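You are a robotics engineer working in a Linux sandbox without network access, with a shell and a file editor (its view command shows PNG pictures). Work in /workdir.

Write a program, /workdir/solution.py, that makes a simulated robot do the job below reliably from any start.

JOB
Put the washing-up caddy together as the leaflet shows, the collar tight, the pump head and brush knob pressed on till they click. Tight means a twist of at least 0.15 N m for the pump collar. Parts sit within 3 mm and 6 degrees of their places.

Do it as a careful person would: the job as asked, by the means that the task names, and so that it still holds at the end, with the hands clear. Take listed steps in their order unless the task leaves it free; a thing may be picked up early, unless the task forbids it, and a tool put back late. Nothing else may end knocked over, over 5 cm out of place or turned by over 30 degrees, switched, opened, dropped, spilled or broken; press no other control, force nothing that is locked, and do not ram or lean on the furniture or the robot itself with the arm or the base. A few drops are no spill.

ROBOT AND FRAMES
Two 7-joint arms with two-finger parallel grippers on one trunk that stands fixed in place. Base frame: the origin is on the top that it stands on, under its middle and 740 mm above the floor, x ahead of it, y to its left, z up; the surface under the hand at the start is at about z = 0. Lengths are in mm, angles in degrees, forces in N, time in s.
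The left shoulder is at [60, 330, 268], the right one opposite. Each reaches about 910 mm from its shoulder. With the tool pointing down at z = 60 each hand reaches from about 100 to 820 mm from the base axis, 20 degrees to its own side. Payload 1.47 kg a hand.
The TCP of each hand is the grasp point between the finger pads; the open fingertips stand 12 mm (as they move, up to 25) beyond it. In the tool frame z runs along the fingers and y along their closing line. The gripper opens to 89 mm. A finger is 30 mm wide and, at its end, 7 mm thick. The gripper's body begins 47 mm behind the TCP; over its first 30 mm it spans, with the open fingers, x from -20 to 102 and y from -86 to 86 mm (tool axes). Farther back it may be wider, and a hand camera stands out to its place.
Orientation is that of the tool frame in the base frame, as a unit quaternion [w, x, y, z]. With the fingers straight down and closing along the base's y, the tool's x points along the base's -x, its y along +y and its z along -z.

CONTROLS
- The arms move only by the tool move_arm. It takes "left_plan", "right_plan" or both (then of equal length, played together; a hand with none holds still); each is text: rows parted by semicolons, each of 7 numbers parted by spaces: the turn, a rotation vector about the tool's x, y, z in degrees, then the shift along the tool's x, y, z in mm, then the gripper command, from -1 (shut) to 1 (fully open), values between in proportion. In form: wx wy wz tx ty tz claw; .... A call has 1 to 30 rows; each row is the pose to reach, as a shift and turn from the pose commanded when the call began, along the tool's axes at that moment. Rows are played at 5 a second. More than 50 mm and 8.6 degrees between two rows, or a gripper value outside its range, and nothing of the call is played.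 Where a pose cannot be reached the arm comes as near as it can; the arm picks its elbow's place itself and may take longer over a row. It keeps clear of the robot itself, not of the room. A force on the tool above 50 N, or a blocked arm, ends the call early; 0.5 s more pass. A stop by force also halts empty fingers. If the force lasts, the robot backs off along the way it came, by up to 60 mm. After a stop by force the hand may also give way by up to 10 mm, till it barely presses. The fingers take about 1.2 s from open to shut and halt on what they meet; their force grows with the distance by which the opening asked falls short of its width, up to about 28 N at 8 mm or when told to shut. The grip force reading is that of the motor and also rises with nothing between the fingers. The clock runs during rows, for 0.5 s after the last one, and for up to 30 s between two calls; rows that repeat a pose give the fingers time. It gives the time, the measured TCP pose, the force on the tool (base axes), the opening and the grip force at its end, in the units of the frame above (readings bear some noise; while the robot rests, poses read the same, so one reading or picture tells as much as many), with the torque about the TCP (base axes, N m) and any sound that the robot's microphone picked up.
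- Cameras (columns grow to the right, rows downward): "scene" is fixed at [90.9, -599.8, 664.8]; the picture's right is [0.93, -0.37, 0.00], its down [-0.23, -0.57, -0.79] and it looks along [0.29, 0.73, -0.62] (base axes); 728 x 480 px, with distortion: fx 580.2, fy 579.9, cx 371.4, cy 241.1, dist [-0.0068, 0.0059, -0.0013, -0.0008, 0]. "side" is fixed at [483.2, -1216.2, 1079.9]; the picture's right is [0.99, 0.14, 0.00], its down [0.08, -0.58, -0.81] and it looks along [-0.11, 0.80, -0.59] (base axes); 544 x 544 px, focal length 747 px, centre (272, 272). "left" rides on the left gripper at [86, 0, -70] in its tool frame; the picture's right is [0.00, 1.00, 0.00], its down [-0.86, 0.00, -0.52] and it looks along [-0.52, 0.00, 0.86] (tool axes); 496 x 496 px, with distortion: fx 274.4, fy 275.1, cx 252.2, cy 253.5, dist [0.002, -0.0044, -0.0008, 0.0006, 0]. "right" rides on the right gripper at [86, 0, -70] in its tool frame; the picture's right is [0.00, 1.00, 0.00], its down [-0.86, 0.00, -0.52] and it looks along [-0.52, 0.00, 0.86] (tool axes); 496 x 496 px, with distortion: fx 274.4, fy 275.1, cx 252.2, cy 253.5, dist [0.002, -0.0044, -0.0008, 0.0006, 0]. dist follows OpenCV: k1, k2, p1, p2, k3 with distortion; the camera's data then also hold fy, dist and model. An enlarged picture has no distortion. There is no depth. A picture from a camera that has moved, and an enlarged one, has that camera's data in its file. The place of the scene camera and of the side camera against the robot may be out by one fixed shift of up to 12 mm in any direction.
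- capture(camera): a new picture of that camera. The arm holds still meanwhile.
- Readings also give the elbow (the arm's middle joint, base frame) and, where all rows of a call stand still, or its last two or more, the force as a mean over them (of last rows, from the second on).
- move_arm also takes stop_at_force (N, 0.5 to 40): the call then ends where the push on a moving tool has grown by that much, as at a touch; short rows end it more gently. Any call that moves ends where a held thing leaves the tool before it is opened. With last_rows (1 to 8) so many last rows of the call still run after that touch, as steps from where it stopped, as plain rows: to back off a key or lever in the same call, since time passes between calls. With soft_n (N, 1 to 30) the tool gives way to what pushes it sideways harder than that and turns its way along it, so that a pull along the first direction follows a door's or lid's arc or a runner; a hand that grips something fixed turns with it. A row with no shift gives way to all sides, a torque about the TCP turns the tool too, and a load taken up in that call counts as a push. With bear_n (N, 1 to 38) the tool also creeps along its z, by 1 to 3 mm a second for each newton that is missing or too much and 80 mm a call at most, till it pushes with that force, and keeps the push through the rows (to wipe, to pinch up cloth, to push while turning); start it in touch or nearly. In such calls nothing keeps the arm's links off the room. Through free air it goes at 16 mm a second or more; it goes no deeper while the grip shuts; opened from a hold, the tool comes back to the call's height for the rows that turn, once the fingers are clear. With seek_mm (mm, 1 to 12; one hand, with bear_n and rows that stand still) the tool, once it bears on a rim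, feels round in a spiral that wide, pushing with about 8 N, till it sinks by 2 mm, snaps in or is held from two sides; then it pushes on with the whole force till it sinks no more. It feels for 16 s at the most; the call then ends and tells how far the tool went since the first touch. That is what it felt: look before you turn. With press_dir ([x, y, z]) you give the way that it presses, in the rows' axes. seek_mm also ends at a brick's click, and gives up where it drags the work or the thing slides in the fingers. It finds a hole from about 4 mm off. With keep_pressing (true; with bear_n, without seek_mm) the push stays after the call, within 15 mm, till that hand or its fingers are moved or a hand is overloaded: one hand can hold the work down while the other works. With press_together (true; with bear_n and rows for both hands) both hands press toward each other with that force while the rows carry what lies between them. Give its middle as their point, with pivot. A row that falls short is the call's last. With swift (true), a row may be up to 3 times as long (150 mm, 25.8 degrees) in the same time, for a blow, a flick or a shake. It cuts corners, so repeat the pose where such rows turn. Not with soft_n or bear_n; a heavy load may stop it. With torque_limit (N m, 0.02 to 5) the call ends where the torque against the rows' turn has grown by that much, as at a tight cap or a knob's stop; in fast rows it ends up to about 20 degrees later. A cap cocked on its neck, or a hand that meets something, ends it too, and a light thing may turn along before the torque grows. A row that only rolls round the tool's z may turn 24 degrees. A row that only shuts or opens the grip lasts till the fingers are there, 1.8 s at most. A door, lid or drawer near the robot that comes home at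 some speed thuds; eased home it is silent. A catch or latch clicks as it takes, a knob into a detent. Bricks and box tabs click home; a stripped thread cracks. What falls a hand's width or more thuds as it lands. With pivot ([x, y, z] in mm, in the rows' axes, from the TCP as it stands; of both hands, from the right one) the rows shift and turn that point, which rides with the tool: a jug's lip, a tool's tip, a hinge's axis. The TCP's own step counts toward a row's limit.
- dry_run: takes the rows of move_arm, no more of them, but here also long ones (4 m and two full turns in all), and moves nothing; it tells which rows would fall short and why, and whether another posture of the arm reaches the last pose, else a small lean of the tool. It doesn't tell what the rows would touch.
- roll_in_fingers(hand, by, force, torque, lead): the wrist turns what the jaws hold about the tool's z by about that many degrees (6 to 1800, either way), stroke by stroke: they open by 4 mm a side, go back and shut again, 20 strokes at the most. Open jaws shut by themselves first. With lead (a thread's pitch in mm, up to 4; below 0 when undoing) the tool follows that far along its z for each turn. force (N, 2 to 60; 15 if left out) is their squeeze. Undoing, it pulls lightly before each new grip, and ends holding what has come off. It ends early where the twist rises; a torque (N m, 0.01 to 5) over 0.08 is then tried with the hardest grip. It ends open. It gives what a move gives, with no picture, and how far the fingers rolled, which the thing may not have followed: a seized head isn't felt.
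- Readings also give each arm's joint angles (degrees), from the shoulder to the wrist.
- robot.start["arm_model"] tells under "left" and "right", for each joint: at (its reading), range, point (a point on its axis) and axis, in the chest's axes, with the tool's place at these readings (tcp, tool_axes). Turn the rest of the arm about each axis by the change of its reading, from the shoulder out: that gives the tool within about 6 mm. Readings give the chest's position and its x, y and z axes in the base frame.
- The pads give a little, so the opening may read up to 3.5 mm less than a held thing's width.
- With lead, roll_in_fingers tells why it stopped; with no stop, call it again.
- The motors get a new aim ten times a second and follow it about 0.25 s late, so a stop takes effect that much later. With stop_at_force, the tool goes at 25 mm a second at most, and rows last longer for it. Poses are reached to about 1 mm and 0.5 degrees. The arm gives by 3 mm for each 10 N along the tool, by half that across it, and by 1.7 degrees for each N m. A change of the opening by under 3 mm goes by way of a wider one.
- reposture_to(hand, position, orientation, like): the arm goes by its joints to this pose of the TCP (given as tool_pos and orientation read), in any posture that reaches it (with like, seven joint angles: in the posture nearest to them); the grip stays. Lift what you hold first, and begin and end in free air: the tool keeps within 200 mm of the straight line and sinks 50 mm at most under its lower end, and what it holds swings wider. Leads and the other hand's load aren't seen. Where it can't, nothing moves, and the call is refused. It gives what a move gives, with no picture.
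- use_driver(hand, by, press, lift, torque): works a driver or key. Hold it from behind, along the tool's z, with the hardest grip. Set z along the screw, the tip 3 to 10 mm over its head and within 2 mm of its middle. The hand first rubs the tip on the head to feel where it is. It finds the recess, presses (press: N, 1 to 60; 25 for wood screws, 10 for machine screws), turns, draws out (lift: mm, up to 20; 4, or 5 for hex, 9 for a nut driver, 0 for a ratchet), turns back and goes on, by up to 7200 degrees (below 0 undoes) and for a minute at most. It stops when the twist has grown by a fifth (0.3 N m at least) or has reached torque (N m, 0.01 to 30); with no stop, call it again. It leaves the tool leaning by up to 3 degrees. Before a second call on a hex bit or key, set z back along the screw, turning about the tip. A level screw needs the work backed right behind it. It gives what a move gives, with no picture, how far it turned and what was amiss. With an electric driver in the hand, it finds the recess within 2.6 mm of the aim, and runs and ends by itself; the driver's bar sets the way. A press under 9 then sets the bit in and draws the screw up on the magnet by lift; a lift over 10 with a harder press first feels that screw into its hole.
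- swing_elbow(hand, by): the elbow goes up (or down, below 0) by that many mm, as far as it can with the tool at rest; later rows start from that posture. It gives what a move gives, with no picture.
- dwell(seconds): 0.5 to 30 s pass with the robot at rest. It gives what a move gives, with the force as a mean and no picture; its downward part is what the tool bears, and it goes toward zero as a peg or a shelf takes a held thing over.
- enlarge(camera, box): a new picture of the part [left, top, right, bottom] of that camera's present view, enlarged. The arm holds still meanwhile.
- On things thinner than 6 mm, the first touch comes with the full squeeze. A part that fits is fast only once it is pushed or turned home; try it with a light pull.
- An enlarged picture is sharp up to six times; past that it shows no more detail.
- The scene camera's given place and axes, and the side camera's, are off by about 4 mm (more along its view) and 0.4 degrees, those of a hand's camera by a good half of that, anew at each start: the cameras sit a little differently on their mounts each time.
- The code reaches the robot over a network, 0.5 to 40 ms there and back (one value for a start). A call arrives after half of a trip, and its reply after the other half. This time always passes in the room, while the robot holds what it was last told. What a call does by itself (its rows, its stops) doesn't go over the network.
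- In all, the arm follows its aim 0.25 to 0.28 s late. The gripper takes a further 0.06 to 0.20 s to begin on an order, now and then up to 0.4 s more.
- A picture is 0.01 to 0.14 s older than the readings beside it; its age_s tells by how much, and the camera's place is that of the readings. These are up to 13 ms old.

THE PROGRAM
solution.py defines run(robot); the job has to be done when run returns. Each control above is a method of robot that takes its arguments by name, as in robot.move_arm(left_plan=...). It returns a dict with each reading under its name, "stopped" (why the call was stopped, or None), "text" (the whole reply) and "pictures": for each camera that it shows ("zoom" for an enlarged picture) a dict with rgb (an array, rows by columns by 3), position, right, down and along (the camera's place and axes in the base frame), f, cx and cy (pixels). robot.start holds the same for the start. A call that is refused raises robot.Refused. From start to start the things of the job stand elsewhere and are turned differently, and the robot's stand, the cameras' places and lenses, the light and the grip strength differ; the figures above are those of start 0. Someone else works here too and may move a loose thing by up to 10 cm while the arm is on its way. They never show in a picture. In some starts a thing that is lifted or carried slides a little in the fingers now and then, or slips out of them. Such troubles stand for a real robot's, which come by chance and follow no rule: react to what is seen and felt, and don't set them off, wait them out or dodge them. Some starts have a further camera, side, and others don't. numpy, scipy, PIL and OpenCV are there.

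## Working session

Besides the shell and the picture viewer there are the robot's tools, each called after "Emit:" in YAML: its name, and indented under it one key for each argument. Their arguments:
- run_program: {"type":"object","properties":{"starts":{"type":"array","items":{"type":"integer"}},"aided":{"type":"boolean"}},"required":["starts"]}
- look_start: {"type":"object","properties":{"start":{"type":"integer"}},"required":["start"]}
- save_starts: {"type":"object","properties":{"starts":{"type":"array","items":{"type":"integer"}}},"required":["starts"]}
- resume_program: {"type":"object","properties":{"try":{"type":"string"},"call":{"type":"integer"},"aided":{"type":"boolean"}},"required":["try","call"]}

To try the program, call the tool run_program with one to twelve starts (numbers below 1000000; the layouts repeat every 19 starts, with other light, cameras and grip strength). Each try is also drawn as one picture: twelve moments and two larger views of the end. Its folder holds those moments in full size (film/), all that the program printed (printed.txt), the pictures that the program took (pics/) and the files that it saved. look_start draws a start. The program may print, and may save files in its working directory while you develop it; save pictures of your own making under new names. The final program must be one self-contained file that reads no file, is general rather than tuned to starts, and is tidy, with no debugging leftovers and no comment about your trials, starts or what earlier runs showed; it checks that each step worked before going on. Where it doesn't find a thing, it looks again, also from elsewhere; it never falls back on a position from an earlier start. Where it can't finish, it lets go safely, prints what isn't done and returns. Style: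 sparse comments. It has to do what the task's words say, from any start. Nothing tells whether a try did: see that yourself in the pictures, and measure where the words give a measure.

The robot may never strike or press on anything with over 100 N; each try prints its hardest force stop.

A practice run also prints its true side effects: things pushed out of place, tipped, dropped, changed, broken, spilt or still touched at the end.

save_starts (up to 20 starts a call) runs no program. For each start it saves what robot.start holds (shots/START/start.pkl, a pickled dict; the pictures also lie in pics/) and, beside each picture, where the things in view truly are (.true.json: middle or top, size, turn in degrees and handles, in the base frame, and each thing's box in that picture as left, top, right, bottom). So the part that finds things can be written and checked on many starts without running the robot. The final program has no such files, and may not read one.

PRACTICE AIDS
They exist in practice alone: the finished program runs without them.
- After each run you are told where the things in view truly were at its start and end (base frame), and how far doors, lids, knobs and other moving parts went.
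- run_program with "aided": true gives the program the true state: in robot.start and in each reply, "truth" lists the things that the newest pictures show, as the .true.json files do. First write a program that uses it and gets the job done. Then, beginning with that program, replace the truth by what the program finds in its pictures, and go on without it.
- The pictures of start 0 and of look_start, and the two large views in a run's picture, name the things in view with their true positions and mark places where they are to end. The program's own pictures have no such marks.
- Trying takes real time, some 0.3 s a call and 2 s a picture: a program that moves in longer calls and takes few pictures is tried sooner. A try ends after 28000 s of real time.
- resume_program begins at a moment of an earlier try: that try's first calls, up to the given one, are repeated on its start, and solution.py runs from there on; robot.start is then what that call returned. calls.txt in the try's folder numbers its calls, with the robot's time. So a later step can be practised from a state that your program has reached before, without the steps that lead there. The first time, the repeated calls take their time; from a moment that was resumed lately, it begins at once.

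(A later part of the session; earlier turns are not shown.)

```bash
cd /workdir && cat src/65_plan.py src/40_things.py
```

```text
# ---------------------------------------------------------------- choosing grasps

Reach = collections.namedtuple('Reach', 'arm grasp opening before posture cost')
STANDOFF, HOVER = 70.0, 14.0


def backed(T, by):
    """Tool poses drawn back along the fingers."""
    return T @ pose(-np.multiply.outer(by, Z))


@functools.lru_cache(None)
def grasps(part):
    """Ways to hold a part, best first, as the tool's pose in the part's frame; twins are left out."""
    found = []
    for rank, (width, a, b, closings) in enumerate([*part.holds, *part.handles]):
        line, tip, turns = np.linspace(a, b, 25), tip_reach(width), []
        for y in closings:
            z = unit(y[2] * y - Z + 1e-6 * X)
            turns.append(np.transpose([cross(y, z), y, z]) @ rot(Y, np.arange(-165, 181, 15)))
        places = lattice([0, -6, 6, -11, 11], [0], tip - np.array([-1, 1, 2.5, 4, 5.5, 7, 10, 14, 18]))
        tools = (pose(line[12], np.concatenate(turns))[:, None] @ pose(-places)).reshape(-1, 4, 4)
        touch = apply(inv(tools), line)
        on_pad = (np.abs(touch[..., 0]) < 14) & (touch[..., 2] < tip - 0.5) & (touch[..., 2] > tip - 32)
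        span = length(line[0] - line[-1])
        overlap = on_pad.mean(1) * span
        side, _, height = (touch * on_pad[..., None]).sum(1).T / np.maximum(on_pad.sum(1), 1)
        cost = (15 * rank + 0.7 * angle(tools[:, :3, 2], -Z) + 40 * np.maximum(1 - overlap / min(span, 20), 0)
                + 1.5 * np.abs(side) + 4 * np.maximum(7 - (tip - height), 0) + 0.3 * np.maximum(tip - height - 12, 0))
        good = np.flatnonzero((overlap > 5) & (tip - height > 2))
        good = good[finger_solids(round(width + 1.6)).at(backed(tools[good], -0.8)).clearance(part.solids, 1) > 0]
        good = good[palm_solids(round(width)).at(tools[good]).clearance(part.solids, 4) > 3]
        found += [Grasp(tools[k], width, cost[k], rank < len(part.holds)) for k in good]
    return sorted(found, key=lambda grasp: grasp.cost)


def way_in(tools, opening, obstacles):
    """The clearance of the open hand as it comes to each of these poses along its fingers."""
    way = backed(tools[:, None], np.array([0, 8, 20, 35, 50, STANDOFF]))
    return hand_solids(opening).at(way).clearance(obstacles, 10).min(1)


def way_out(load, T, obstacles, ways=(Z,), most=220):
    """The nearest pose at which the load is well clear, on the straight way from T that scrapes least."""
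    distances, ends = np.arange(0, most, 10), []
    for way in ways:
        poses = shifted(T, distances[:, None] * way)
        room = load.at(poses).clearance(obstacles, MARGIN + 4)
        end = np.argmax(room >= room.max() - 1)
        scraping = np.maximum(min(room[0], 2) - room[:end + 1], 0).sum()
        ends.append((distances[end] + 20 * scraping - 10 * room[end], poses[end]))
    return min(ends, key=lambda end: end[0])[1]


def cheapest(reaches):
    """The best of the first few; more are tried while all are costly."""
    best = None
    for count, reach in enumerate(filter(None, reaches), 1):
        best = min(best or reach, reach, key=lambda each: each.cost)
        if count >= 8 or best.cost < 14 + 6 * count:
            break
    return best


class Planner:
    """Finds ways to take a part up, to pass it from hand to hand and to set it down."""

    def __init__(self, rig, part, goals):
        self.arms, self.part, self.goals = rig.arms, part, goals
        frail = joined(other.solids.at(other.pose) for other in rig.scene.others(part) if getattr(other, 'clicks', False))
        self.things = TOP + STAND + rig.scene.solids(part) + frail.grown(2) + joined(arm.column for arm in self.arms)
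        self.cloths = rig.scene.cloths
        self.room = {arm: rig.obstacles(arm, parked=True, but=[part]) for arm in self.arms}

    def tools_at(self, places, grasp, upmost, margin):
        """The tool's poses for a grasp of the part at these places, where the shut hand has room."""
        tools = places @ grasp.tool
        tools = tools[tools[:, 2, 2] < upmost]
        return tools[hand_solids(grasp.width).at(tools).clearance(self.things, margin + 1) > margin]

    def taking(self, grasp):
        return self.tools_at(self.part.pose @ self.part.twins, grasp, -0.25, 1.2)

    def leaving(self, grasp):
        return self.tools_at(self.goals, grasp, 0.3, 2.0)

    def picks(self, grasp, arms):
        """The best way for each arm to take the part where it lies."""
        tools = self.taking(grasp)
        lying = self.part.solids.at(self.part.pose)
        options = []
        for play in (14, 7):
            opening = min(grasp.width + play, 89)
            free = tools[way_in(tools, opening, self.things + lying) > 1.2]
            over = hand_solids(opening).at(shifted(free, 7 * Z))
            costs = (14 - play + 4 * (8 - over.clearance(self.things, 8)) + np.minimum(40, 4 * (5 - over.clearance(self.cloths, 5)))
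                     + 0.2 * angle(free[:, :3, 2], -Z))
            options += [(cost, T, opening) for cost, T in zip(costs, free)]

        def reaches(arm):
            for cost, T, opening in sorted(options, key=lambda option: option[0] + arm.bother(option[1])):
                before = way_out(hand_solids(opening), backed(T, STANDOFF), self.things + self.cloths, [-T[:3, 2]], 60)
                q, strain = arm.posture(before, self.room[arm] + lying, hand_solids(opening), then=[T, shifted(T, 45 * Z)])
                if q is not None:
                    yield Reach(arm, grasp._replace(tool=inv(self.part.pose) @ T), opening, before, q, cost + 0.4 * strain)

        return list(filter(None, (cheapest(reaches(arm)) for arm in arms)))

    def placing(self, arm, grasp):
        """The best way for an arm to bring the part, held so, to one of the goals."""
        tools = self.leaving(grasp)
        opening = min(grasp.width + 10, 89)
        down = shifted(tools[:, None], np.arange(0, self.part.entry + 30, 10)[:, None] * Z)
        palm_room = palm_solids(round(grasp.width)).at(down).clearance(self.things, 12).min(1)
        finger_room = finger_solids(round(grasp.width)).at(down).clearance(self.things, 10).min(1)
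        room = np.min([way_in(tools, opening, self.things), palm_room, finger_room], 0)
        costs = 5 * np.maximum(7 - room, 0) + 3 * (12 - palm_room)
        load = hand_solids(grasp.width) + self.part.solids.at(inv(grasp.tool))

        def reaches():
            for cost, T in sorted(zip(costs[room > 2], tools[room > 2]), key=lambda option: option[0] + arm.bother(option[1])):
                before = way_out(load, shifted(T, (self.part.entry + HOVER) * Z), self.things + self.cloths)
                q, strain = arm.posture(before, self.room[arm], load, then=[T, backed(T, STANDOFF)])
                if q is not None:
                    yield Reach(arm, grasp._replace(tool=T), opening, before, q, cost + 0.4 * strain)

        return cheapest(reaches())

    def direct(self):
        """The best pick from which the same hand can go on to the goal."""
        best, least, tries = None, np.inf, 25
        for grasp in grasps(self.part):
            if grasp.cost + 35 > least or tries == 0:
                break
            if grasp.firm and len(self.taking(grasp)) and len(self.leaving(grasp)):
                tries -= best is not None
                for pick in self.picks(grasp, self.arms):
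                    placing = self.placing(pick.arm, grasp)
                    if placing and grasp.cost + pick.cost + placing.cost < least:
                        best, least = pick, grasp.cost + pick.cost + placing.cost
        return best

    def seconds(self):
        """Plain grasps that leave room at the goal, each with all its twins."""
        plain = [grasp for grasp in grasps(self.part) if grasp.firm and grasp.cost < 125 and grasp.tool[2, 2] < 0.1]
        plain = [grasp for grasp in plain if round(angle(grasp.tool[:3, 2], -Z)) % 30 == 0 and len(self.leaving(grasp))]
        return [(grasp, self.part.twins[::1 if self.part.period else 2] @ grasp.tool) for grasp in plain]

    def partners(self, held, most=np.inf):
        """Grasps for a second hand that keep clear of the one that holds the part, best first."""
        fingers = finger_solids(round(held.width)).at(held.tool)
        holder = hand_solids(held.width).at(held.tool)
        leaving = hand_solids(held.width + 14).at(backed(held.tool, np.arange(0, 60, 12)))
        for start in range(0, len(self.seconds), 40):
            some = self.seconds[start:start + 40]
            clear = {width: finger_solids(round(width)).at(np.array([tools for _, tools in some])).clearance(fingers, 3) > 1.8
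                     for width in {grasp.width for grasp, _ in some}}
            for k, (grasp, tools) in enumerate(some):
                if grasp.cost > most:
                    return
                tools, opening = tools[clear[grasp.width][k]], min(grasp.width + 14, 89)
                if len(tools):
                    tools = tools[way_in(tools, opening, holder) > 1.8]
                    tools = tools[leaving.at(inv(tools)[:, None]).clearance(hand_solids(grasp.width), 3).min(1) > 1.8]
                    for T in tools[np.argsort(-hand_solids(opening).at(backed(tools, 5)).clearance(holder))][:2]:
                        yield grasp._replace(tool=T)

    def indirect(self):
        """The best pick after which the part can be passed to the other hand."""
        firsts, found = [], []
        for grasp in grasps(self.part):
            slip = grasp.cost - 0.7 * angle(grasp.tool[:3, 2], -Z)
            tools = self.taking(grasp) if slip < 130 else ()
            if len(tools):
                firsts.append((slip + 0.8 * angle(tools[:, :3, 2], -Z).min(), grasp))
        for own, grasp in sorted(firsts, key=lambda first: first[0]):
            least = min([cost for cost, _ in found], default=300)
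            if own + 40 > least or len(found) >= 6:
                break
            partner = next(self.partners(grasp, least - own - 20), None)
            for pick in self.picks(grasp, self.arms) if partner else ():
                if self.placing(pick.arm.other, partner):
                    found.append((own + pick.cost + partner.cost, pick))
        return min(found, key=lambda option: option[0], default=(0, None))[1]

    def meeting(self, giver, held):
        """Where the hands can meet: the giver's posture there, and the way of the other hand to the part."""
        taker, load = giver.other, giver.load()
        for partner in itertools.islice((grasp for grasp in self.partners(held) if self.placing(taker, grasp)), 6):
            a, b = held.tool[:3, 2], partner.tool[:3, 2]
            across = unit(a - b)
            under = unit(cross(cross(across, a + b - 0.01 * held.tool[:3, 0]), across))
            upright = np.array([-giver.side * Y, -Z, giver.side * X]).T @ np.array([across, under, cross(across, under)])
            opening, meetings = min(partner.width + 14, 89), []
            for z, x, yaw, roll in itertools.product((190, 250, 320), (300, 230), (0, 25, -25), (0, 45, -45, 90, -90, 135, -135, 180)):
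                R = rot(Z, yaw) @ rot(Y, roll) @ upright
                T = pose([x, 0, z] - R @ self.part.mesh.middle, R)
                giving, taking = T @ held.tool, T @ partner.tool
                q, strain = giver.posture(giving, self.room[giver], load, then=[backed(giving, 60)])
                if q is not None:
                    before = backed(taking, STANDOFF)
                    p, more = taker.posture(before, self.room[taker] + giver.body(q), hand_solids(opening), then=[taking])
                    if p is not None:
                        meetings.append((q, Reach(taker, partner, opening, before, p, strain + more + 0.3 * z)))
                        if len(meetings) == 4:
                            break
            if meetings:
                return min(meetings, key=lambda meeting: meeting[1].cost)
        return None, None


# ---------------------------------------------------------------- things

class Thing:
    """A rigid thing, with z up from its foot.

    period: the turn about z after which it looks the same, 0 if it is round.
    tint: its colour against the table's, as in View.tinted; mark: where that shows, if not at its middle.
    rests: the directions that may point up when it lies still, each with how deep it then sits in its support.
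    """

    def __init__(self, name, mesh, solids, period=360, tint=None, mark=None, rests=((Z, 0),)):
        self.name, self.mesh, self.solids, self.period, self.rests = name, mesh, solids, period, rests
        self.tint, self.mark = tint, mesh.middle if mark is None else mark
        self.pose, self.sure = None, False

    @property
    def middle(self):
        return apply(self.pose, self.mesh.middle)

    @property
    def twins(self):
        return turn(Z, np.arange(0, 360, self.period or 15))

    def nearest_twin(self, T, like):
        R = T[:3, :3].T @ like[:3, :3]
        spin = np.degrees(np.arctan2(R[1, 0] - R[0, 1], R[0, 0] + R[1, 1]))
        return T @ turn(Z, spin - wrap(spin, self.period) if self.period else spin)


class Part(Thing):
    """A thing to be fitted.

    seat: where it belongs, in the base's frame. parent: what it goes into or onto.
    entry: how far it goes in; snug: how much of that is a close fit, if not all.
    holds: lines on it that the pads may take between them, as (width, one end, other end, closing directions).
    handles: the like, good for lifting it but not for fitting it. flat: whether the pads lie on flat faces.
    push: the force that takes it home. thread: how far it is then screwed down.
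    """

    def __init__(self, *shape, seat, parent, entry, holds, handles=(), flat=False, snug=None, push=12, thread=0, **looks):
        super().__init__(*shape, **looks)
        self.seat, self.parent, self.entry, self.snug = seat, parent, entry, snug or entry
        self.holds, self.handles, self.flat, self.push, self.thread = holds, handles, flat, push, thread
        self.clicks = push >= CLICK
        self.fitted = self.tight = False


TEAL, AMBER = (-0.38, -0.32, 0.13, -1.2, 1.0), (0.4, 0.42, 0.36, -1.4, 0.6)
BLACK, BRIGHT = (-0.18, -0.28, 0.13, -3.0, -0.1), (-0.18, -0.27, 0.13, -0.7, 2.0)
CLOTHS = (0.54, -0.22, 0.16, -2.0, 1.0), (-0.01, 0.6, 0.2, -2.0, 1.0)
ROW = -9.3
CLICK = 22


def slab(half_x, half_y, low, high, at=(0, 0)):
    return [at[0] - half_x, at[1] - half_y, low], [at[0] + half_x, at[1] + half_y, high]


def make_base():
    pieces, solids = [block(*slab(117.5, 52, 0, 35), 2, 2, top=False)], Solids()
    for x, half_x, half_y, floor, low, high in ((-80, 26.65, 26.65, 11, -117.5, -47), (0, 41.9, 30.9, 21, -47, 47),
                                                (80, 25.75, 25.75, 23, 47, 117.5)):
        rim = outline((high - low) / 2, 52, 0, 35) + (low + high) / 2 * X
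        pieces.append(loft([np.clip(rim, [-115.5, -50, 0], [115.5, 50, 35])]
                           + [outline(half_x, half_y, 0, z) + [x, ROW, 0] for z in (35, floor)], bottom=False))
        solids += (box([low, -52, 0], [high, 52, floor]) + box([low, -52, 0], [x - half_x, 52, 35])
                   + box([x + half_x, -52, 0], [high, 52, 35]) + box([low, -52, 0], [high, ROW - half_y, 35])
                   + box([low, ROW + half_y, 0], [high, 52, 35]))
    holes = [rot(Z, np.arange(0, 360, 30)) @ [3.2, 0, 35] + [x, 37.7, 0] for x in (-35, 95)]
    return Thing('base', Mesh(*pieces, marks=holes), solids, tint=TEAL)


def make_fixtures():
    easel = np.array([[0, -96, 0], [0, 96, 0], [0, 60, 265]])
    face = box([-210, 0, 0], [210, 30, length(easel[2] - easel[0])]).at(pose(easel[0], align(Z, easel[2] - easel[0])))
    leaflet = Thing('leaflet', Mesh(loft([easel - 210 * X, easel + 210 * X])),
                    face + box([-210, -60, 0], [210, 96, 60]) + box([-210, -10, 0], [210, 96, 145])
                    + box([-210, 60, 0], [210, 96, 265]))
    card, stand, thick = slab(85, 110, 0, 14), slab(19, 19, 14, 48, (40, 55.5)), slab(85, 110, 0, 24)
    return (make_base(), leaflet, Thing('pump packing', Mesh(block(*card), block(*stand)), box(*card) + box(*stand)),
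            Thing('rail packing', Mesh(block(*thick)), box(*thick), period=180))


def make_parts(base):
    """The parts in the leaflet's order."""
    body = slab(25.7, 25.7, 0, 82)
    neck = lathe([(11.8, 82), (11.8, 96), (9.1, 96), (8.3, 94.5), (8.3, 82.5)])
    bottle = Part('bottle', Mesh(block(*body, 2.8, 2.8), neck), box(*body, 2.8) + drum(12, 82, 96),
                  period=90, tint=AMBER, rests=[(Z, 0), (X, 0)], seat=pose([-80, ROW, 11]), parent=base, entry=24,
                  flat=True, holds=[(51.4, 52 * Z, 79 * Z, [Y]), (51.4, 25 * Z, 52 * Z, [Y])])

    profile = [(2.6, 0), (2.6, 54.7), (7.4, 62.4), (7.4, 86), (11, 86), (11, 88.6), (6.05, 88.6), (6.05, 104),
               (3.45, 104), (3.45, 111), (2.3, 112.5)]
    pump = Part('pump', Mesh(lathe(profile)), drum(2.6, 0, 55) + drum(7.4, 55, 86) + drum(11, 86, 88.6)
                + drum(6.05, 88.6, 104) + drum(3.45, 104, 112.5),
                period=0, tint=BLACK, mark=100 * Z, rests=[(Z, 30), ((1, 0, 0.1), 0)], seat=pose([-80, ROW, 21]),
                parent=bottle, entry=86, snug=26, holds=[(12.1, 90 * Z, 104 * Z, [Y]), (14.8, 63 * Z, 84 * Z, [Y])])

    profile = [(6.76, 15), (12.5, 15), (12.5, 1), (13.5, 0), (16.1, 0), (16.1, 17), (6.76, 17), (6.76, 15)]
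    collar = Part('collar', Mesh(lathe(profile, closed=False)), drum(16.1, 0, 17),
                  period=0, tint=BLACK, rests=[(Z, 0), (-Z, 0), (X, 0)], seat=pose([-80, ROW, 103]), parent=pump,
                  entry=31, snug=7, push=0, thread=8.5, holds=[(32.2, 0 * Z, 17 * Z, [Y])])

    profile = [(3.7, 8), (3.7, 1), (4.9, 0), (8.45, 0), (8.45, 8.8), (11, 11.9), (11, 20.8), (8.9, 23)]
    spout, around = ([9, -3.1, 14.9], [29.7, 3.1, 19.8]), rot(Z, np.arange(15, 360, 30)) @ Y
    head = Part('pump head', Mesh(lathe(profile), block(*spout)), drum(8.45, 0, 10) + drum(11, 10, 23) + box(*spout),
                tint=BLACK, mark=12 * Z, rests=[(Z, 0), (-Z, 0), ((-0.26, 1, 0), 0), ((-0.26, -1, 0), 0)],
                seat=pose([-80, ROW, 124.5]), parent=pump, entry=9, push=CLICK,
                holds=[(22, 11.9 * Z, 20.8 * Z, around), (16.9, 0 * Z, 8.8 * Z, around)],
                handles=[(4.9, [13, 0, 17.3], [29, 0, 17.3], [Z])])

    fins = [([-32.5, -23.8, x - 1.3], [-1, 23.8, x + 1.3], 5.5) for x in (-34, 0, 34)]
    runners = [slab(41, 2.7, 0, 4.8, (0, y)) for y in (-27.3, 27.3)]
    grate = Part('grate', Mesh(*[block(*fin) @ rot(Y, 90).T for fin in fins], *[block(*runner) for runner in runners]),
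                 joined([box(*fin).at(turn(Y, 90)) for fin in fins] + [box(*runner) for runner in runners]),
                 period=180, tint=BRIGHT, rests=[(Z, 0), (-Z, 0), ((0, 1, 0.26), 0), ((1, 0, 0.25), 0)],
                 seat=pose([0, ROW, 21]), parent=base, entry=14, flat=True,
                 holds=[(2.6, 12 * Z, 32 * Z, [X]), (2.6, [34, 0, 12], [34, 0, 32], [X, -X]), (70.6, 12 * Z, 32 * Z, [X])])

    profile = [(25, 0), (22.6, 18), (23.5, 18), (23.5, 28.7), (22.3, 31), (5.95, 31), (5.95, 38.4), (4.9, 40)]
    brush = Part('brush head', Mesh(lathe(profile)),
                 drum(25, 0, 6) + drum(24.2, 6, 11) + drum(23.5, 11, 31) + drum(6, 31, 40),
                 period=0, rests=[(Z, 0), ((1, 0, 0.05), 0), ((0.5, 0, -1), 0), (-Z, 0)], seat=pose([80, ROW, 23]),
                 parent=base, entry=12, holds=[(47, 18 * Z, 29 * Z, [Y])])

    profile = [(13, 0), (13, 8), (11, 12), (18, 17.1), (18, 28.1), (13.9, 34.2), (6, 37)]
    knob = Part('knob', Mesh(lathe(profile), crease=60), drum(13, 0, 11) + drum(18, 11, 32) + drum(14, 32, 37),
                period=0, rests=[(Z, 0), ((1, 0, 0.3), 0), (-Z, 0)], seat=pose([80, ROW, 54]), parent=brush, entry=9,
                push=CLICK, holds=[(36, 17 * Z, 28 * Z, [Y])])

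    half = np.array([65 * Y] + [[0, 51.4, 109.1] + rot(X, a) @ Y * 13.6 for a in range(0, 91, 18)])
    bar = np.array([[0, -12, 122.7], [0, 12, 122.7]])
    rail = Part('rail', Mesh(tube(np.vstack([half, half[::-1] * [1, -1, 1]]), 3)),
                rod(*bar * [1, 5, 1], 3) + rod([0, 65, 3], [0, 65, 120], 3) + rod([0, -65, 3], [0, -65, 120], 3),
                period=180, rests=[(Z, 20), (X, 0)], seat=pose([30, 37.7, 13], rot(Z, 90)), parent=base, entry=22,
                holds=[(6, *bar, rot(Y, np.arange(-90, 91, 30)) @ X), (6, [0, 65, 60], [0, 65, 84], [Y, -Y])])
    return [bottle, pump, collar, head, grate, brush, knob, rail]
```

```bash
cd /workdir && cat src/50_vision.py src/55_scene.py
```

```text
# ---------------------------------------------------------------- pictures

CHANNELS = np.array([[0.33, 0.33, 0.33], [1.2, -1.2, 0], [0, 1.2, -1.2]], np.float32)


def sample(image, pixels, border=cv2.BORDER_CONSTANT):
    return cv2.remap(image, pixels.astype(np.float32), None, cv2.INTER_LINEAR, borderMode=border)


def octave(pixels):
    return 2 ** (round(2 * np.log2(max(pixels, 1))) / 2)


class View:
    """A picture from a hand's camera, and the parts of the robot that stood in its way."""

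    def __init__(self, picture, arm, blinds):
        self.rgb, self.f, self.centre = picture['rgb'], picture['f'], np.array([picture['cx'], picture['cy']])
        self.given = pose(picture['position'], orthonormal(np.transpose([picture[k] for k in ('right', 'down', 'along')])))
        self.arm, self.blinds = arm, blinds

    @property
    def pose(self):
        return self.arm.offset @ self.given @ self.arm.mount

    @property
    def eye(self):
        return self.pose[:3, 3]

    def project(self, points):
        T = self.pose
        seen = (points - T[:3, 3]) @ T[:3, :3]
        return seen[..., :2] / np.maximum(seen[..., 2:], 1) * self.f + self.centre, seen[..., 2]

    def normals(self, points, directions):
        along = unit(self.project(points + 0.01 * directions)[0] - self.project(points)[0])
        return along[:, ::-1] * [1, -1]

    def frames(self, points, margin=2):
        pixels, depth = self.project(points)
        return (depth > 30) & (pixels > margin).all(-1) & (pixels < np.array(self.rgb.shape[1::-1]) - 1 - margin).all(-1)

    def shows(self, points, others):
        """Which of the points are in the picture and hidden neither by the robot nor by the other things."""
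        shown = self.frames(points)
        if shown.any():
            shown[shown] = ~self.blinds.hides(self.eye, points[shown])
        for other in others:
            eye, local = apply(inv(other.pose), self.eye), apply(inv(other.pose), points)
            near = shown & (length(cross(unit(local - eye), other.mesh.middle - eye)) < other.mesh.radius)
            if near.any():
                shown[near] = ~other.mesh.hides(eye, local[near])
        return shown

    def contour(self, thing, T, count, others):
        points, directions = thing.mesh.contour(apply(inv(T), self.eye), count)
        shown = self.shows(apply(T, points), others)
        return points[shown], directions[shown]

    @functools.lru_cache(24)
    def smooth(self, pixels):
        return cv2.GaussianBlur(self.rgb.astype(np.float32), (0, 0), 0.6 * pixels)

    @functools.lru_cache(60)
    def grain(self, pixels):
        """Edges within that distance, as the cosine and sine of twice their normal's angle; and a plane of ones."""
        fine = max(1.0, pixels / 2)
        image = np.log(self.smooth(fine) + 20) @ CHANNELS.T
        dx, dy = (cv2.Sobel(image, -1, *way, scale=fine / 4) for way in ((1, 0), (0, 1)))
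        tensor = np.dstack([(dx * dx - dy * dy).sum(2), 2 * (dx * dy).sum(2), (dx * dx + dy * dy).sum(2)])
        tensor = cv2.GaussianBlur(tensor, (0, 0), 0.7 * pixels)
        tensor[..., :2] /= tensor[..., 2:] + 0.09 ** 2
        tensor[..., 2] = 1
        return tensor

    def colours(self):
        logs = np.log(self.smooth(1.5) + 4)
        return np.dstack([logs[..., 0] - logs[..., 1], logs[..., 1] - logs[..., 2], logs.mean(2)])

    @functools.lru_cache(40)
    def tinted(self, tint):
        """How many pixels away the tint is: log red/green, log green/blue, their spread, least and most log brightness."""
        colours = self.colours() - self.arm.table_colour
        near = length(colours[..., :2] - tint[:2]) < tint[2]
        near &= (colours[..., 2] > tint[3]) & (colours[..., 2] < tint[4])
        return cv2.distanceTransform(1 - near.astype(np.uint8), cv2.DIST_L2, 3)

    def edges(self, points, directions, reach):
        """The picture's edges within reach of these: their pixels, normals and weights."""
        pixels, depth = self.project(points)
        normals = self.normals(points, directions)
        span = reach * self.f / np.median(depth)
        step = max(0.7, span / 8)
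        count = max(3, int(np.ceil(span / step))) + 1
        across = np.arange(-count - 1, count + 2)
        along = np.array([-1.5, 0, 1.5]) * max(step, 1)
        grid = (pixels[:, None, None] + normals[:, None, None] * (across * step)[:, None, None]
                + (normals[:, ::-1] * [1, -1])[:, None, None] * along[:, None])
        profile = sample(self.smooth(octave(step)), grid.reshape(len(points), -1, 2), cv2.BORDER_REPLICATE)
        profile = profile.reshape(len(points), -1, 3, 3).mean(2)
        slope = length((profile[:, 2:] - profile[:, :-2]) @ CHANNELS.T) / (profile.mean((1, 2))[:, None] + 25)
        a, b, c = slope[:, :-2], slope[:, 1:-1], slope[:, 2:]
        peak = (b >= a) & (b > c)
        offset = across[2:-2] + np.where(peak, 0.5 * (a - c) / np.minimum(a - 2 * b + c, -1e-9), 0)
        strength = peak * b / (b + 0.12)
        best = np.arange(len(points)), np.argmax(strength * np.exp(-0.5 * (offset / (0.6 * count)) ** 2), 1)
        return pixels + normals * (offset[best] * step)[:, None], normals, strength[best]


def doubled(normals):
    return np.stack([normals[:, 0] ** 2 - normals[:, 1] ** 2, 2 * normals[:, 0] * normals[:, 1]], 1)


# ---------------------------------------------------------------- fitting shapes to pictures

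FREE = np.diag(1 / np.array([8, 8, 8, 15, 15, 15]) ** 2)
RESTING = np.diag(1 / np.array([8, 8, 0.05, 0.1, 0.1, 15]) ** 2)


def refine(thing, T, views, others, stiffness=FREE, reach=3.0):
    """The pose near T at which the thing's edges lie best on the pictures' edges."""
    middle = apply(T, thing.mesh.middle)
    start, change = T, np.zeros(6)
    for now in np.maximum(reach * np.array([1, 0.8, 0.6, 0.45, 0.3, 0.2, 0.15]), 0.6):
        rows = []
        for view in views:
            points, directions = view.contour(thing, T, 160, others)
            if len(points) < 5:
                continue
            points, directions = apply(T, points), directions @ T[:3, :3].T
            found, normals, weight = view.edges(points, directions, now)
            pixels, depth = view.project(points)
            push = np.c_[normals, -np.sum(normals * (pixels - view.centre), 1) / view.f] @ view.pose[:3, :3].T
            rows.append(np.c_[push, np.radians(cross(points - middle, push)),
                              np.sum((found - pixels) * normals, 1) * depth / view.f, weight,
                              np.maximum(now / 5, 0.5 * depth / view.f)])
        if not rows:
            break
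        rows = np.vstack(rows)
        J, (miss, weight, noise) = rows[:, :6], rows[:, 6:].T
        trust = weight / (4 * noise) ** 2
        for _ in range(4):
            step = np.linalg.solve(J.T @ (J * trust[:, None]) + stiffness, J.T @ (trust * miss) - stiffness @ change)
            trust = weight / ((4 * noise) ** 2 + 16 * (miss - J @ step) ** 2)
        change = change + step
        T = pose(middle + change[:3], from_rotvec(change[3:])) @ shifted(start, -middle)
    return T


def agreement(thing, T, views, others):
    """How well the thing's edges at T show in the pictures, from 0 to 1."""
    total = count = 0
    for view in views:
        points, directions = view.contour(thing, T, 120, others)
        if len(points):
            points, directions = apply(T, points), directions @ T[:3, :3].T
            pixels, depth = view.project(points)
            grain = sample(view.grain(octave(0.6 * view.f / np.median(depth))), pixels[None])[0]
            total += np.sum(grain[:, :2] * doubled(view.normals(points, directions)))
            count += len(points)
    return total / (count + 10)


def match(thing, views, shapes, spots, step, others):
    """A rough agreement for each of the poses (shapes), shifted to each of the spots, which lie near each other."""
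    sums = np.zeros((len(shapes), len(spots), 2), np.float32)
    centre = spots.mean(0)
    middles = spots + apply(shapes[0], thing.mesh.middle)
    close, small = np.ptp(spots, axis=0).max() < 12 * step, thing.mesh.radius < 70
    for view in views:
        scale = view.f / max(np.median(view.project(middles)[1]), 100)
        if small and not close:
            shown = view.shows(middles, others)
        else:
            shown = view.frames(middles, -(1.0 if close else 0.3) * thing.mesh.radius * scale)
        if not shown.any():
            continue
        grain, camera = view.grain(octave(0.6 * step * scale)), view.pose
        lens = np.array([[view.f, 0, view.centre[0]], [0, view.f, view.centre[1]], Z]) @ camera[:3, :3].T
        shifts = (lens @ (spots[shown] - centre).T).astype(np.float32)
        for k, T in enumerate(shifted(shapes, centre)):
            if close:
                points, directions = view.contour(thing, T, 60 if small else 120, others)
            else:
                points, directions = thing.mesh.contour(apply(inv(T), camera[:3, 3]), 44 if small else 70)
            if not len(points):
                continue
            points, directions = apply(T, points), directions @ T[:3, :3].T
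            u, v, w = shifts[:, :, None] + (lens @ (points - camera[:3, 3]).T).astype(np.float32)[:, None]
            found = cv2.remap(grain, u / np.abs(w), v / np.abs(w), cv2.INTER_NEAREST)
            weights = np.zeros((len(points), 3, 2), np.float32)
            weights[:, :2, 0], weights[:, 2, 1] = doubled(view.normals(points, directions)), 1
            sums[k, shown] += found.reshape(len(found), -1) @ weights.reshape(-1, 2)
    return sums[..., 0] / (sums[..., 1] + 25)


def best_fits(thing, views, others, guesses, stiffness, reach, count):
    """Refines the best few of the scored poses, unlike ones and four a place at most; gives them scored anew."""
    chosen, corners = [], thing.mesh.vertices[::7]
    for _, T in sorted(guesses, key=lambda guess: -guess[0]):
        apart = [np.abs(apply(thing.nearest_twin(other, T) - T, corners)).max() for other in chosen]
        beside = sum(length(apply(other - T, thing.mesh.middle)) < thing.mesh.radius for other in chosen)
        if min(apart, default=np.inf) > 2 * reach and beside < 4:
            chosen.append(T)
            if len(chosen) == count:
                break
    fits = [refine(thing, T, views, others, stiffness, reach) for T in chosen]
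    return sorted([(agreement(thing, T, views, others), T) for T in fits], key=lambda fit: -fit[0])


def peaks(scores, shapes, spots, count=30):
    flat = np.argsort(scores, axis=None)[-count:]
    return [(scores[k, i], shifted(shapes[k], spots[i])) for k, i in zip(*np.unravel_index(flat, scores.shape))]


def track(thing, T, views, others, offsets, step, turns=(np.eye(4),), stiffness=FREE):
    """The score and pose of a thing that is near T, give or take the offsets and turns."""
    shapes = np.array(turns) @ T
    guesses = peaks(match(thing, views, shapes, offsets, step, others), shapes, offsets, 200)
    return best_fits(thing, views, others, [(1, T)] + guesses, stiffness, 1.2 * step, 4)[0]


def calibrate(arms, base, views, others):
    """Corrects the hand cameras' places so that their pictures of the base agree; gives the mean miss that is left."""
    start, sightings = base.pose, []
    for view in views:
        score, T = track(base, start, [view], others, lattice(*3 * [steps(7, 1.75)]), 1.75)
        if score > 0.35:
            points, directions = view.contour(base, T, 400, others)
            sightings.append((view, points, *view.edges(apply(T, points), directions @ T[:3, :3].T, 0.5)))
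    if any(sum(seen[0].arm is arm for seen in sightings) < 2 for arm in arms):
        return np.inf
    spread = np.r_[50, 50, 50, np.tile([2, 2, 4, 0.4, 0.4, 0.4, 0.6, 0.6, 0.6, 0.05, 0.05, 0.05], len(arms))]

    def misses(x):
        base.pose = start @ pose([x[0], x[1], 0], rot(Z, x[2]))
        for arm, (shift, twist, offset, lean) in zip(arms, x[3:].reshape(-1, 4, 3)):
            arm.mount = pose(shift, from_rotvec(twist))
            arm.offset = shifted(about(start[:3, 3], from_rotvec(lean)), offset)
        parts = []
        for view, points, found, normals, weight in sightings:
            pixels, depth = view.project(apply(base.pose, points))
            parts.append(dot(found - pixels, normals) * depth / view.f * weight)
        return np.concatenate(parts)

    def residuals(x, trust):
        return np.r_[misses(x) * trust, x / spread]

    x, trust = np.zeros(len(spread)), 1.0
    for noise in (1.0, 0.3, 0.2):
        x = least_squares(residuals, x, x_scale=spread, args=(trust,), max_nfev=6).x
        trust = 1 / np.hypot(noise, misses(x)) / 4
    return np.abs(misses(x)).mean()


# ---------------------------------------------------------------- what is on the table

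TABLE = np.array([[40, -640], [640, 640]])
TOP = box([-400, -900, -200], [1200, 900, 0])
STAND = (rod([0, 0, 0], [-110, 0, 900], 25) + drum(50, 0, 45) + box([-95, -30, 0], [70, 30, 112])
         + box([-400, 730, 0], [1200, 900, 1200]) + box([-400, -900, 0], [1200, -730, 1200]))


def tint_share(tint, views, points, within, others):
    """Of the views that show each point, the share in which the tint is within that distance of it."""
    near = np.zeros((len(views), len(points)), bool)
    for view, row in zip(views, near):
        framed = view.frames(points)
        pixels, depth = view.project(points[framed])
        columns, rows = np.round(pixels).astype(int).T
        row[framed] = view.tinted(tint)[rows, columns] * depth / view.f <= within
    share = near.any(0).astype(float)
    some = np.flatnonzero(share)
    shown = np.array([view.shows(points[some], others) for view in views])
    share[some] = (shown & near[:, some]).sum(0) / np.maximum(shown.sum(0), 1)
    return share


def spun(thing, ups, step):
    """Orientations with each of the directions up, at all headings that look different."""
    yaw_step = min(30, np.degrees(1.4 * step / thing.mesh.radius))
    turns = []
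    for up in unit(ups):
        span = (thing.period or 1) if abs(up[2]) > 0.999 else 360
        turns.append(rot(Z, np.linspace(0, span, int(np.ceil(span / yaw_step)), endpoint=False)) @ align(up, Z))
    return np.concatenate(turns)


def all_ups(thing, step):
    """Directions in the thing's frame, that many degrees apart, less those that look the same."""
    ups = []
    for tilt in np.arange(0, 180.1, step):
        count = int(thing.period * np.sin(np.radians(tilt)) / step) + 1
        ups += list(rot(Z, np.linspace(0, thing.period, count, endpoint=False)) @ rot(Y, tilt) @ Z)
    return ups


def standing(thing, turns):
    """Poses with these orientations, the mark over the origin and the lowest point level with it."""
    low = (turns[:, 2] @ thing.mesh.vertices.T).min(1)
    return pose(-(turns @ thing.mark) * [1, 1, 0] - low[:, None] * Z, turns)


class Scene:
    def __init__(self):
        self.base, self.leaflet, *self.packings = self.fixtures = make_fixtures()
        self.parts = make_parts(self.base)
        self.cloths = Solids()

    def others(self, thing=None):
        return [other for other in (*self.fixtures, *self.parts)
                if other.sure and other is not thing and (self.base.sure or not getattr(other, 'fitted', False))]

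    def solids(self, *but):
        return joined(other.solids.at(other.pose) for other in self.others() if other not in but)

    def ceiling(self, *but):
        """The room that things may take up whose places are not known."""
        unknown = [2 * thing.mesh.radius for thing in (*self.fixtures, *self.parts) if not thing.sure and thing not in but]
        solids = box([0, -900, 0], [900, 900, min(35 + max(unknown), 150)]) if unknown else Solids()
        if self.leaflet.sure:
            return solids + box([self.leaflet.pose[0, 3] + 96, -900, 0], [1200, 900, 1200])
        return solids + box([420, -900, 0], [1200, 900, 280]) + box([630, -900, 0], [1200, 900, 1200])

    def put(self, thing, T):
        """Notes where a thing is; the base takes the fitted parts along."""
        if thing is self.base:
            for part in self.parts:
                if part.fitted:
                    part.pose = T @ inv(thing.pose) @ part.pose
        thing.pose, thing.sure = T, True

    def fit(self, part):
        seat = self.base.pose @ part.seat
        part.pose, part.fitted = pose([*part.pose[:2, 3], seat[2, 3] - part.thread], seat[:3, :3]), True

    def seat(self, part):
        """Where a part is to go, given how its parent stands."""
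        T = self.base.pose @ part.seat
        if part.parent is not self.base:
            T[:2, 3] = part.parent.pose[:2, 3]
        return T

    def level(self, xy, thing):
        """The height of what a thing would stand on."""
        level = np.zeros(len(xy))
        for support in (self.base, *self.packings):
            if support.sure and isinstance(thing, Part):
                solids = support.solids.at(support.pose)
                for frame, half in zip(solids.frames, solids.half):
                    inside = np.abs(apply(inv(frame), np.c_[xy, level])[:, :2]) < half[:2] + 1
                    level = np.maximum(level, inside.all(1) * (frame[2, 3] + half[2]))
        return level

    def scan(self, thing, views, area, any_way=False):
        """Scored poses in an area for a thing that rests as it mostly does, or that lies any way; best first."""
        others = self.others(thing)
        step = np.clip(thing.mesh.radius / 14, 3.0, 9.0) * (1.3 if any_way else 1)
        xy = lattice(*[np.arange(low, high, step) for low, high in np.transpose(area)])
        floor = np.c_[xy, self.level(xy, thing)]
        if any_way:
            groups = [(up, (-6, 0, 7)) for up in all_ups(thing, 22.5)]
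        else:
            groups = [(up, (sink,)) for up, sink in thing.rests]
        guesses = []
        for up, sinks in groups:
            shapes = standing(thing, spun(thing, [up], step))
            if thing is self.leaflet:
                shapes = shapes[shapes[:, 0, 1] > 0.9]
            spots = np.vstack([floor - sink * Z for sink in sinks])
            if thing.tint:
                spots = spots[tint_share(thing.tint, views, spots + apply(shapes[0], thing.mark)[2] * Z, 7, others) > 0.6]
            tiles = np.floor((spots[:, :2] - area[0]) / (40 * step)) @ [1, 1000]
            for tile in np.unique(tiles):
                some = spots[tiles == tile]
                guesses += peaks(match(thing, views, shapes, some, step, others), shapes, some)
        taken = self.solids(thing, self.base, *self.packings)
        guesses = sorted(guesses, key=lambda guess: -guess[0])[:600]
        if guesses:
            free = thing.solids.at(np.array([T for _, T in guesses])).clearance(taken, 0) > -6
            guesses = list(itertools.compress(guesses, free))
        return best_fits(thing, views, others, guesses, FREE if any_way else RESTING, step, 9)

    def on_seat(self, part, views):
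        """The scored pose of a part that is in its seat or partly so."""
        seat = self.seat(part)
        offsets = lattice(steps(2, 2), steps(2, 2), np.arange(-part.thread, min(part.entry, 30) + 2, 2))
        turns = about(seat[:3, 3], rot(Z, steps(180 * (part.period == 360), 10)))
        return track(part, seat, views, self.others(part), offsets, 2.0, turns)

    def candidates(self, thing, views, area, any_way=False):
        fits = self.scan(thing, views, area, any_way)
        if isinstance(thing, Part) and not any_way and self.base.sure and getattr(thing.parent, 'fitted', True):
            xy = self.seat(thing)[:2, 3]
            if (xy > area[0] - 10).all() and (xy < area[1] + 10).all():
                fits.append(self.on_seat(thing, views))
        return sorted(fits, key=lambda fit: -fit[0])

    def find_cloths(self, views):
        """Boxes round the garments, in two layers."""
        step, self.cloths = 8, Solids()
        axes = [np.arange(low, high, step) for low, high in ((0, 700), (-800, 800))]
        for tint, (z, top) in itertools.product(CLOTHS, ((12, 30), (42, 72))):
            points = lattice(*axes, [z])
            filled = tint_share(tint, views, points, 2, self.others()).reshape(len(axes[0]), -1) > 0.8
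            labels, count = ndimage.label(ndimage.binary_opening(filled))
            for label in range(1, count + 1):
                cells = points[labels.ravel() == label]
                if len(cells) > 20:
                    frame = turn(Z, heading(np.linalg.svd(cells - cells.mean(0), full_matrices=False)[2][0]))
                    cells = apply(inv(frame), cells)
                    for piece in np.array_split(cells[np.argsort(cells[:, 0])], 3):
                        self.cloths += box([*piece.min(0)[:2] - 3, 0], [*piece.max(0)[:2] + 3, top], 8).at(frame)
```

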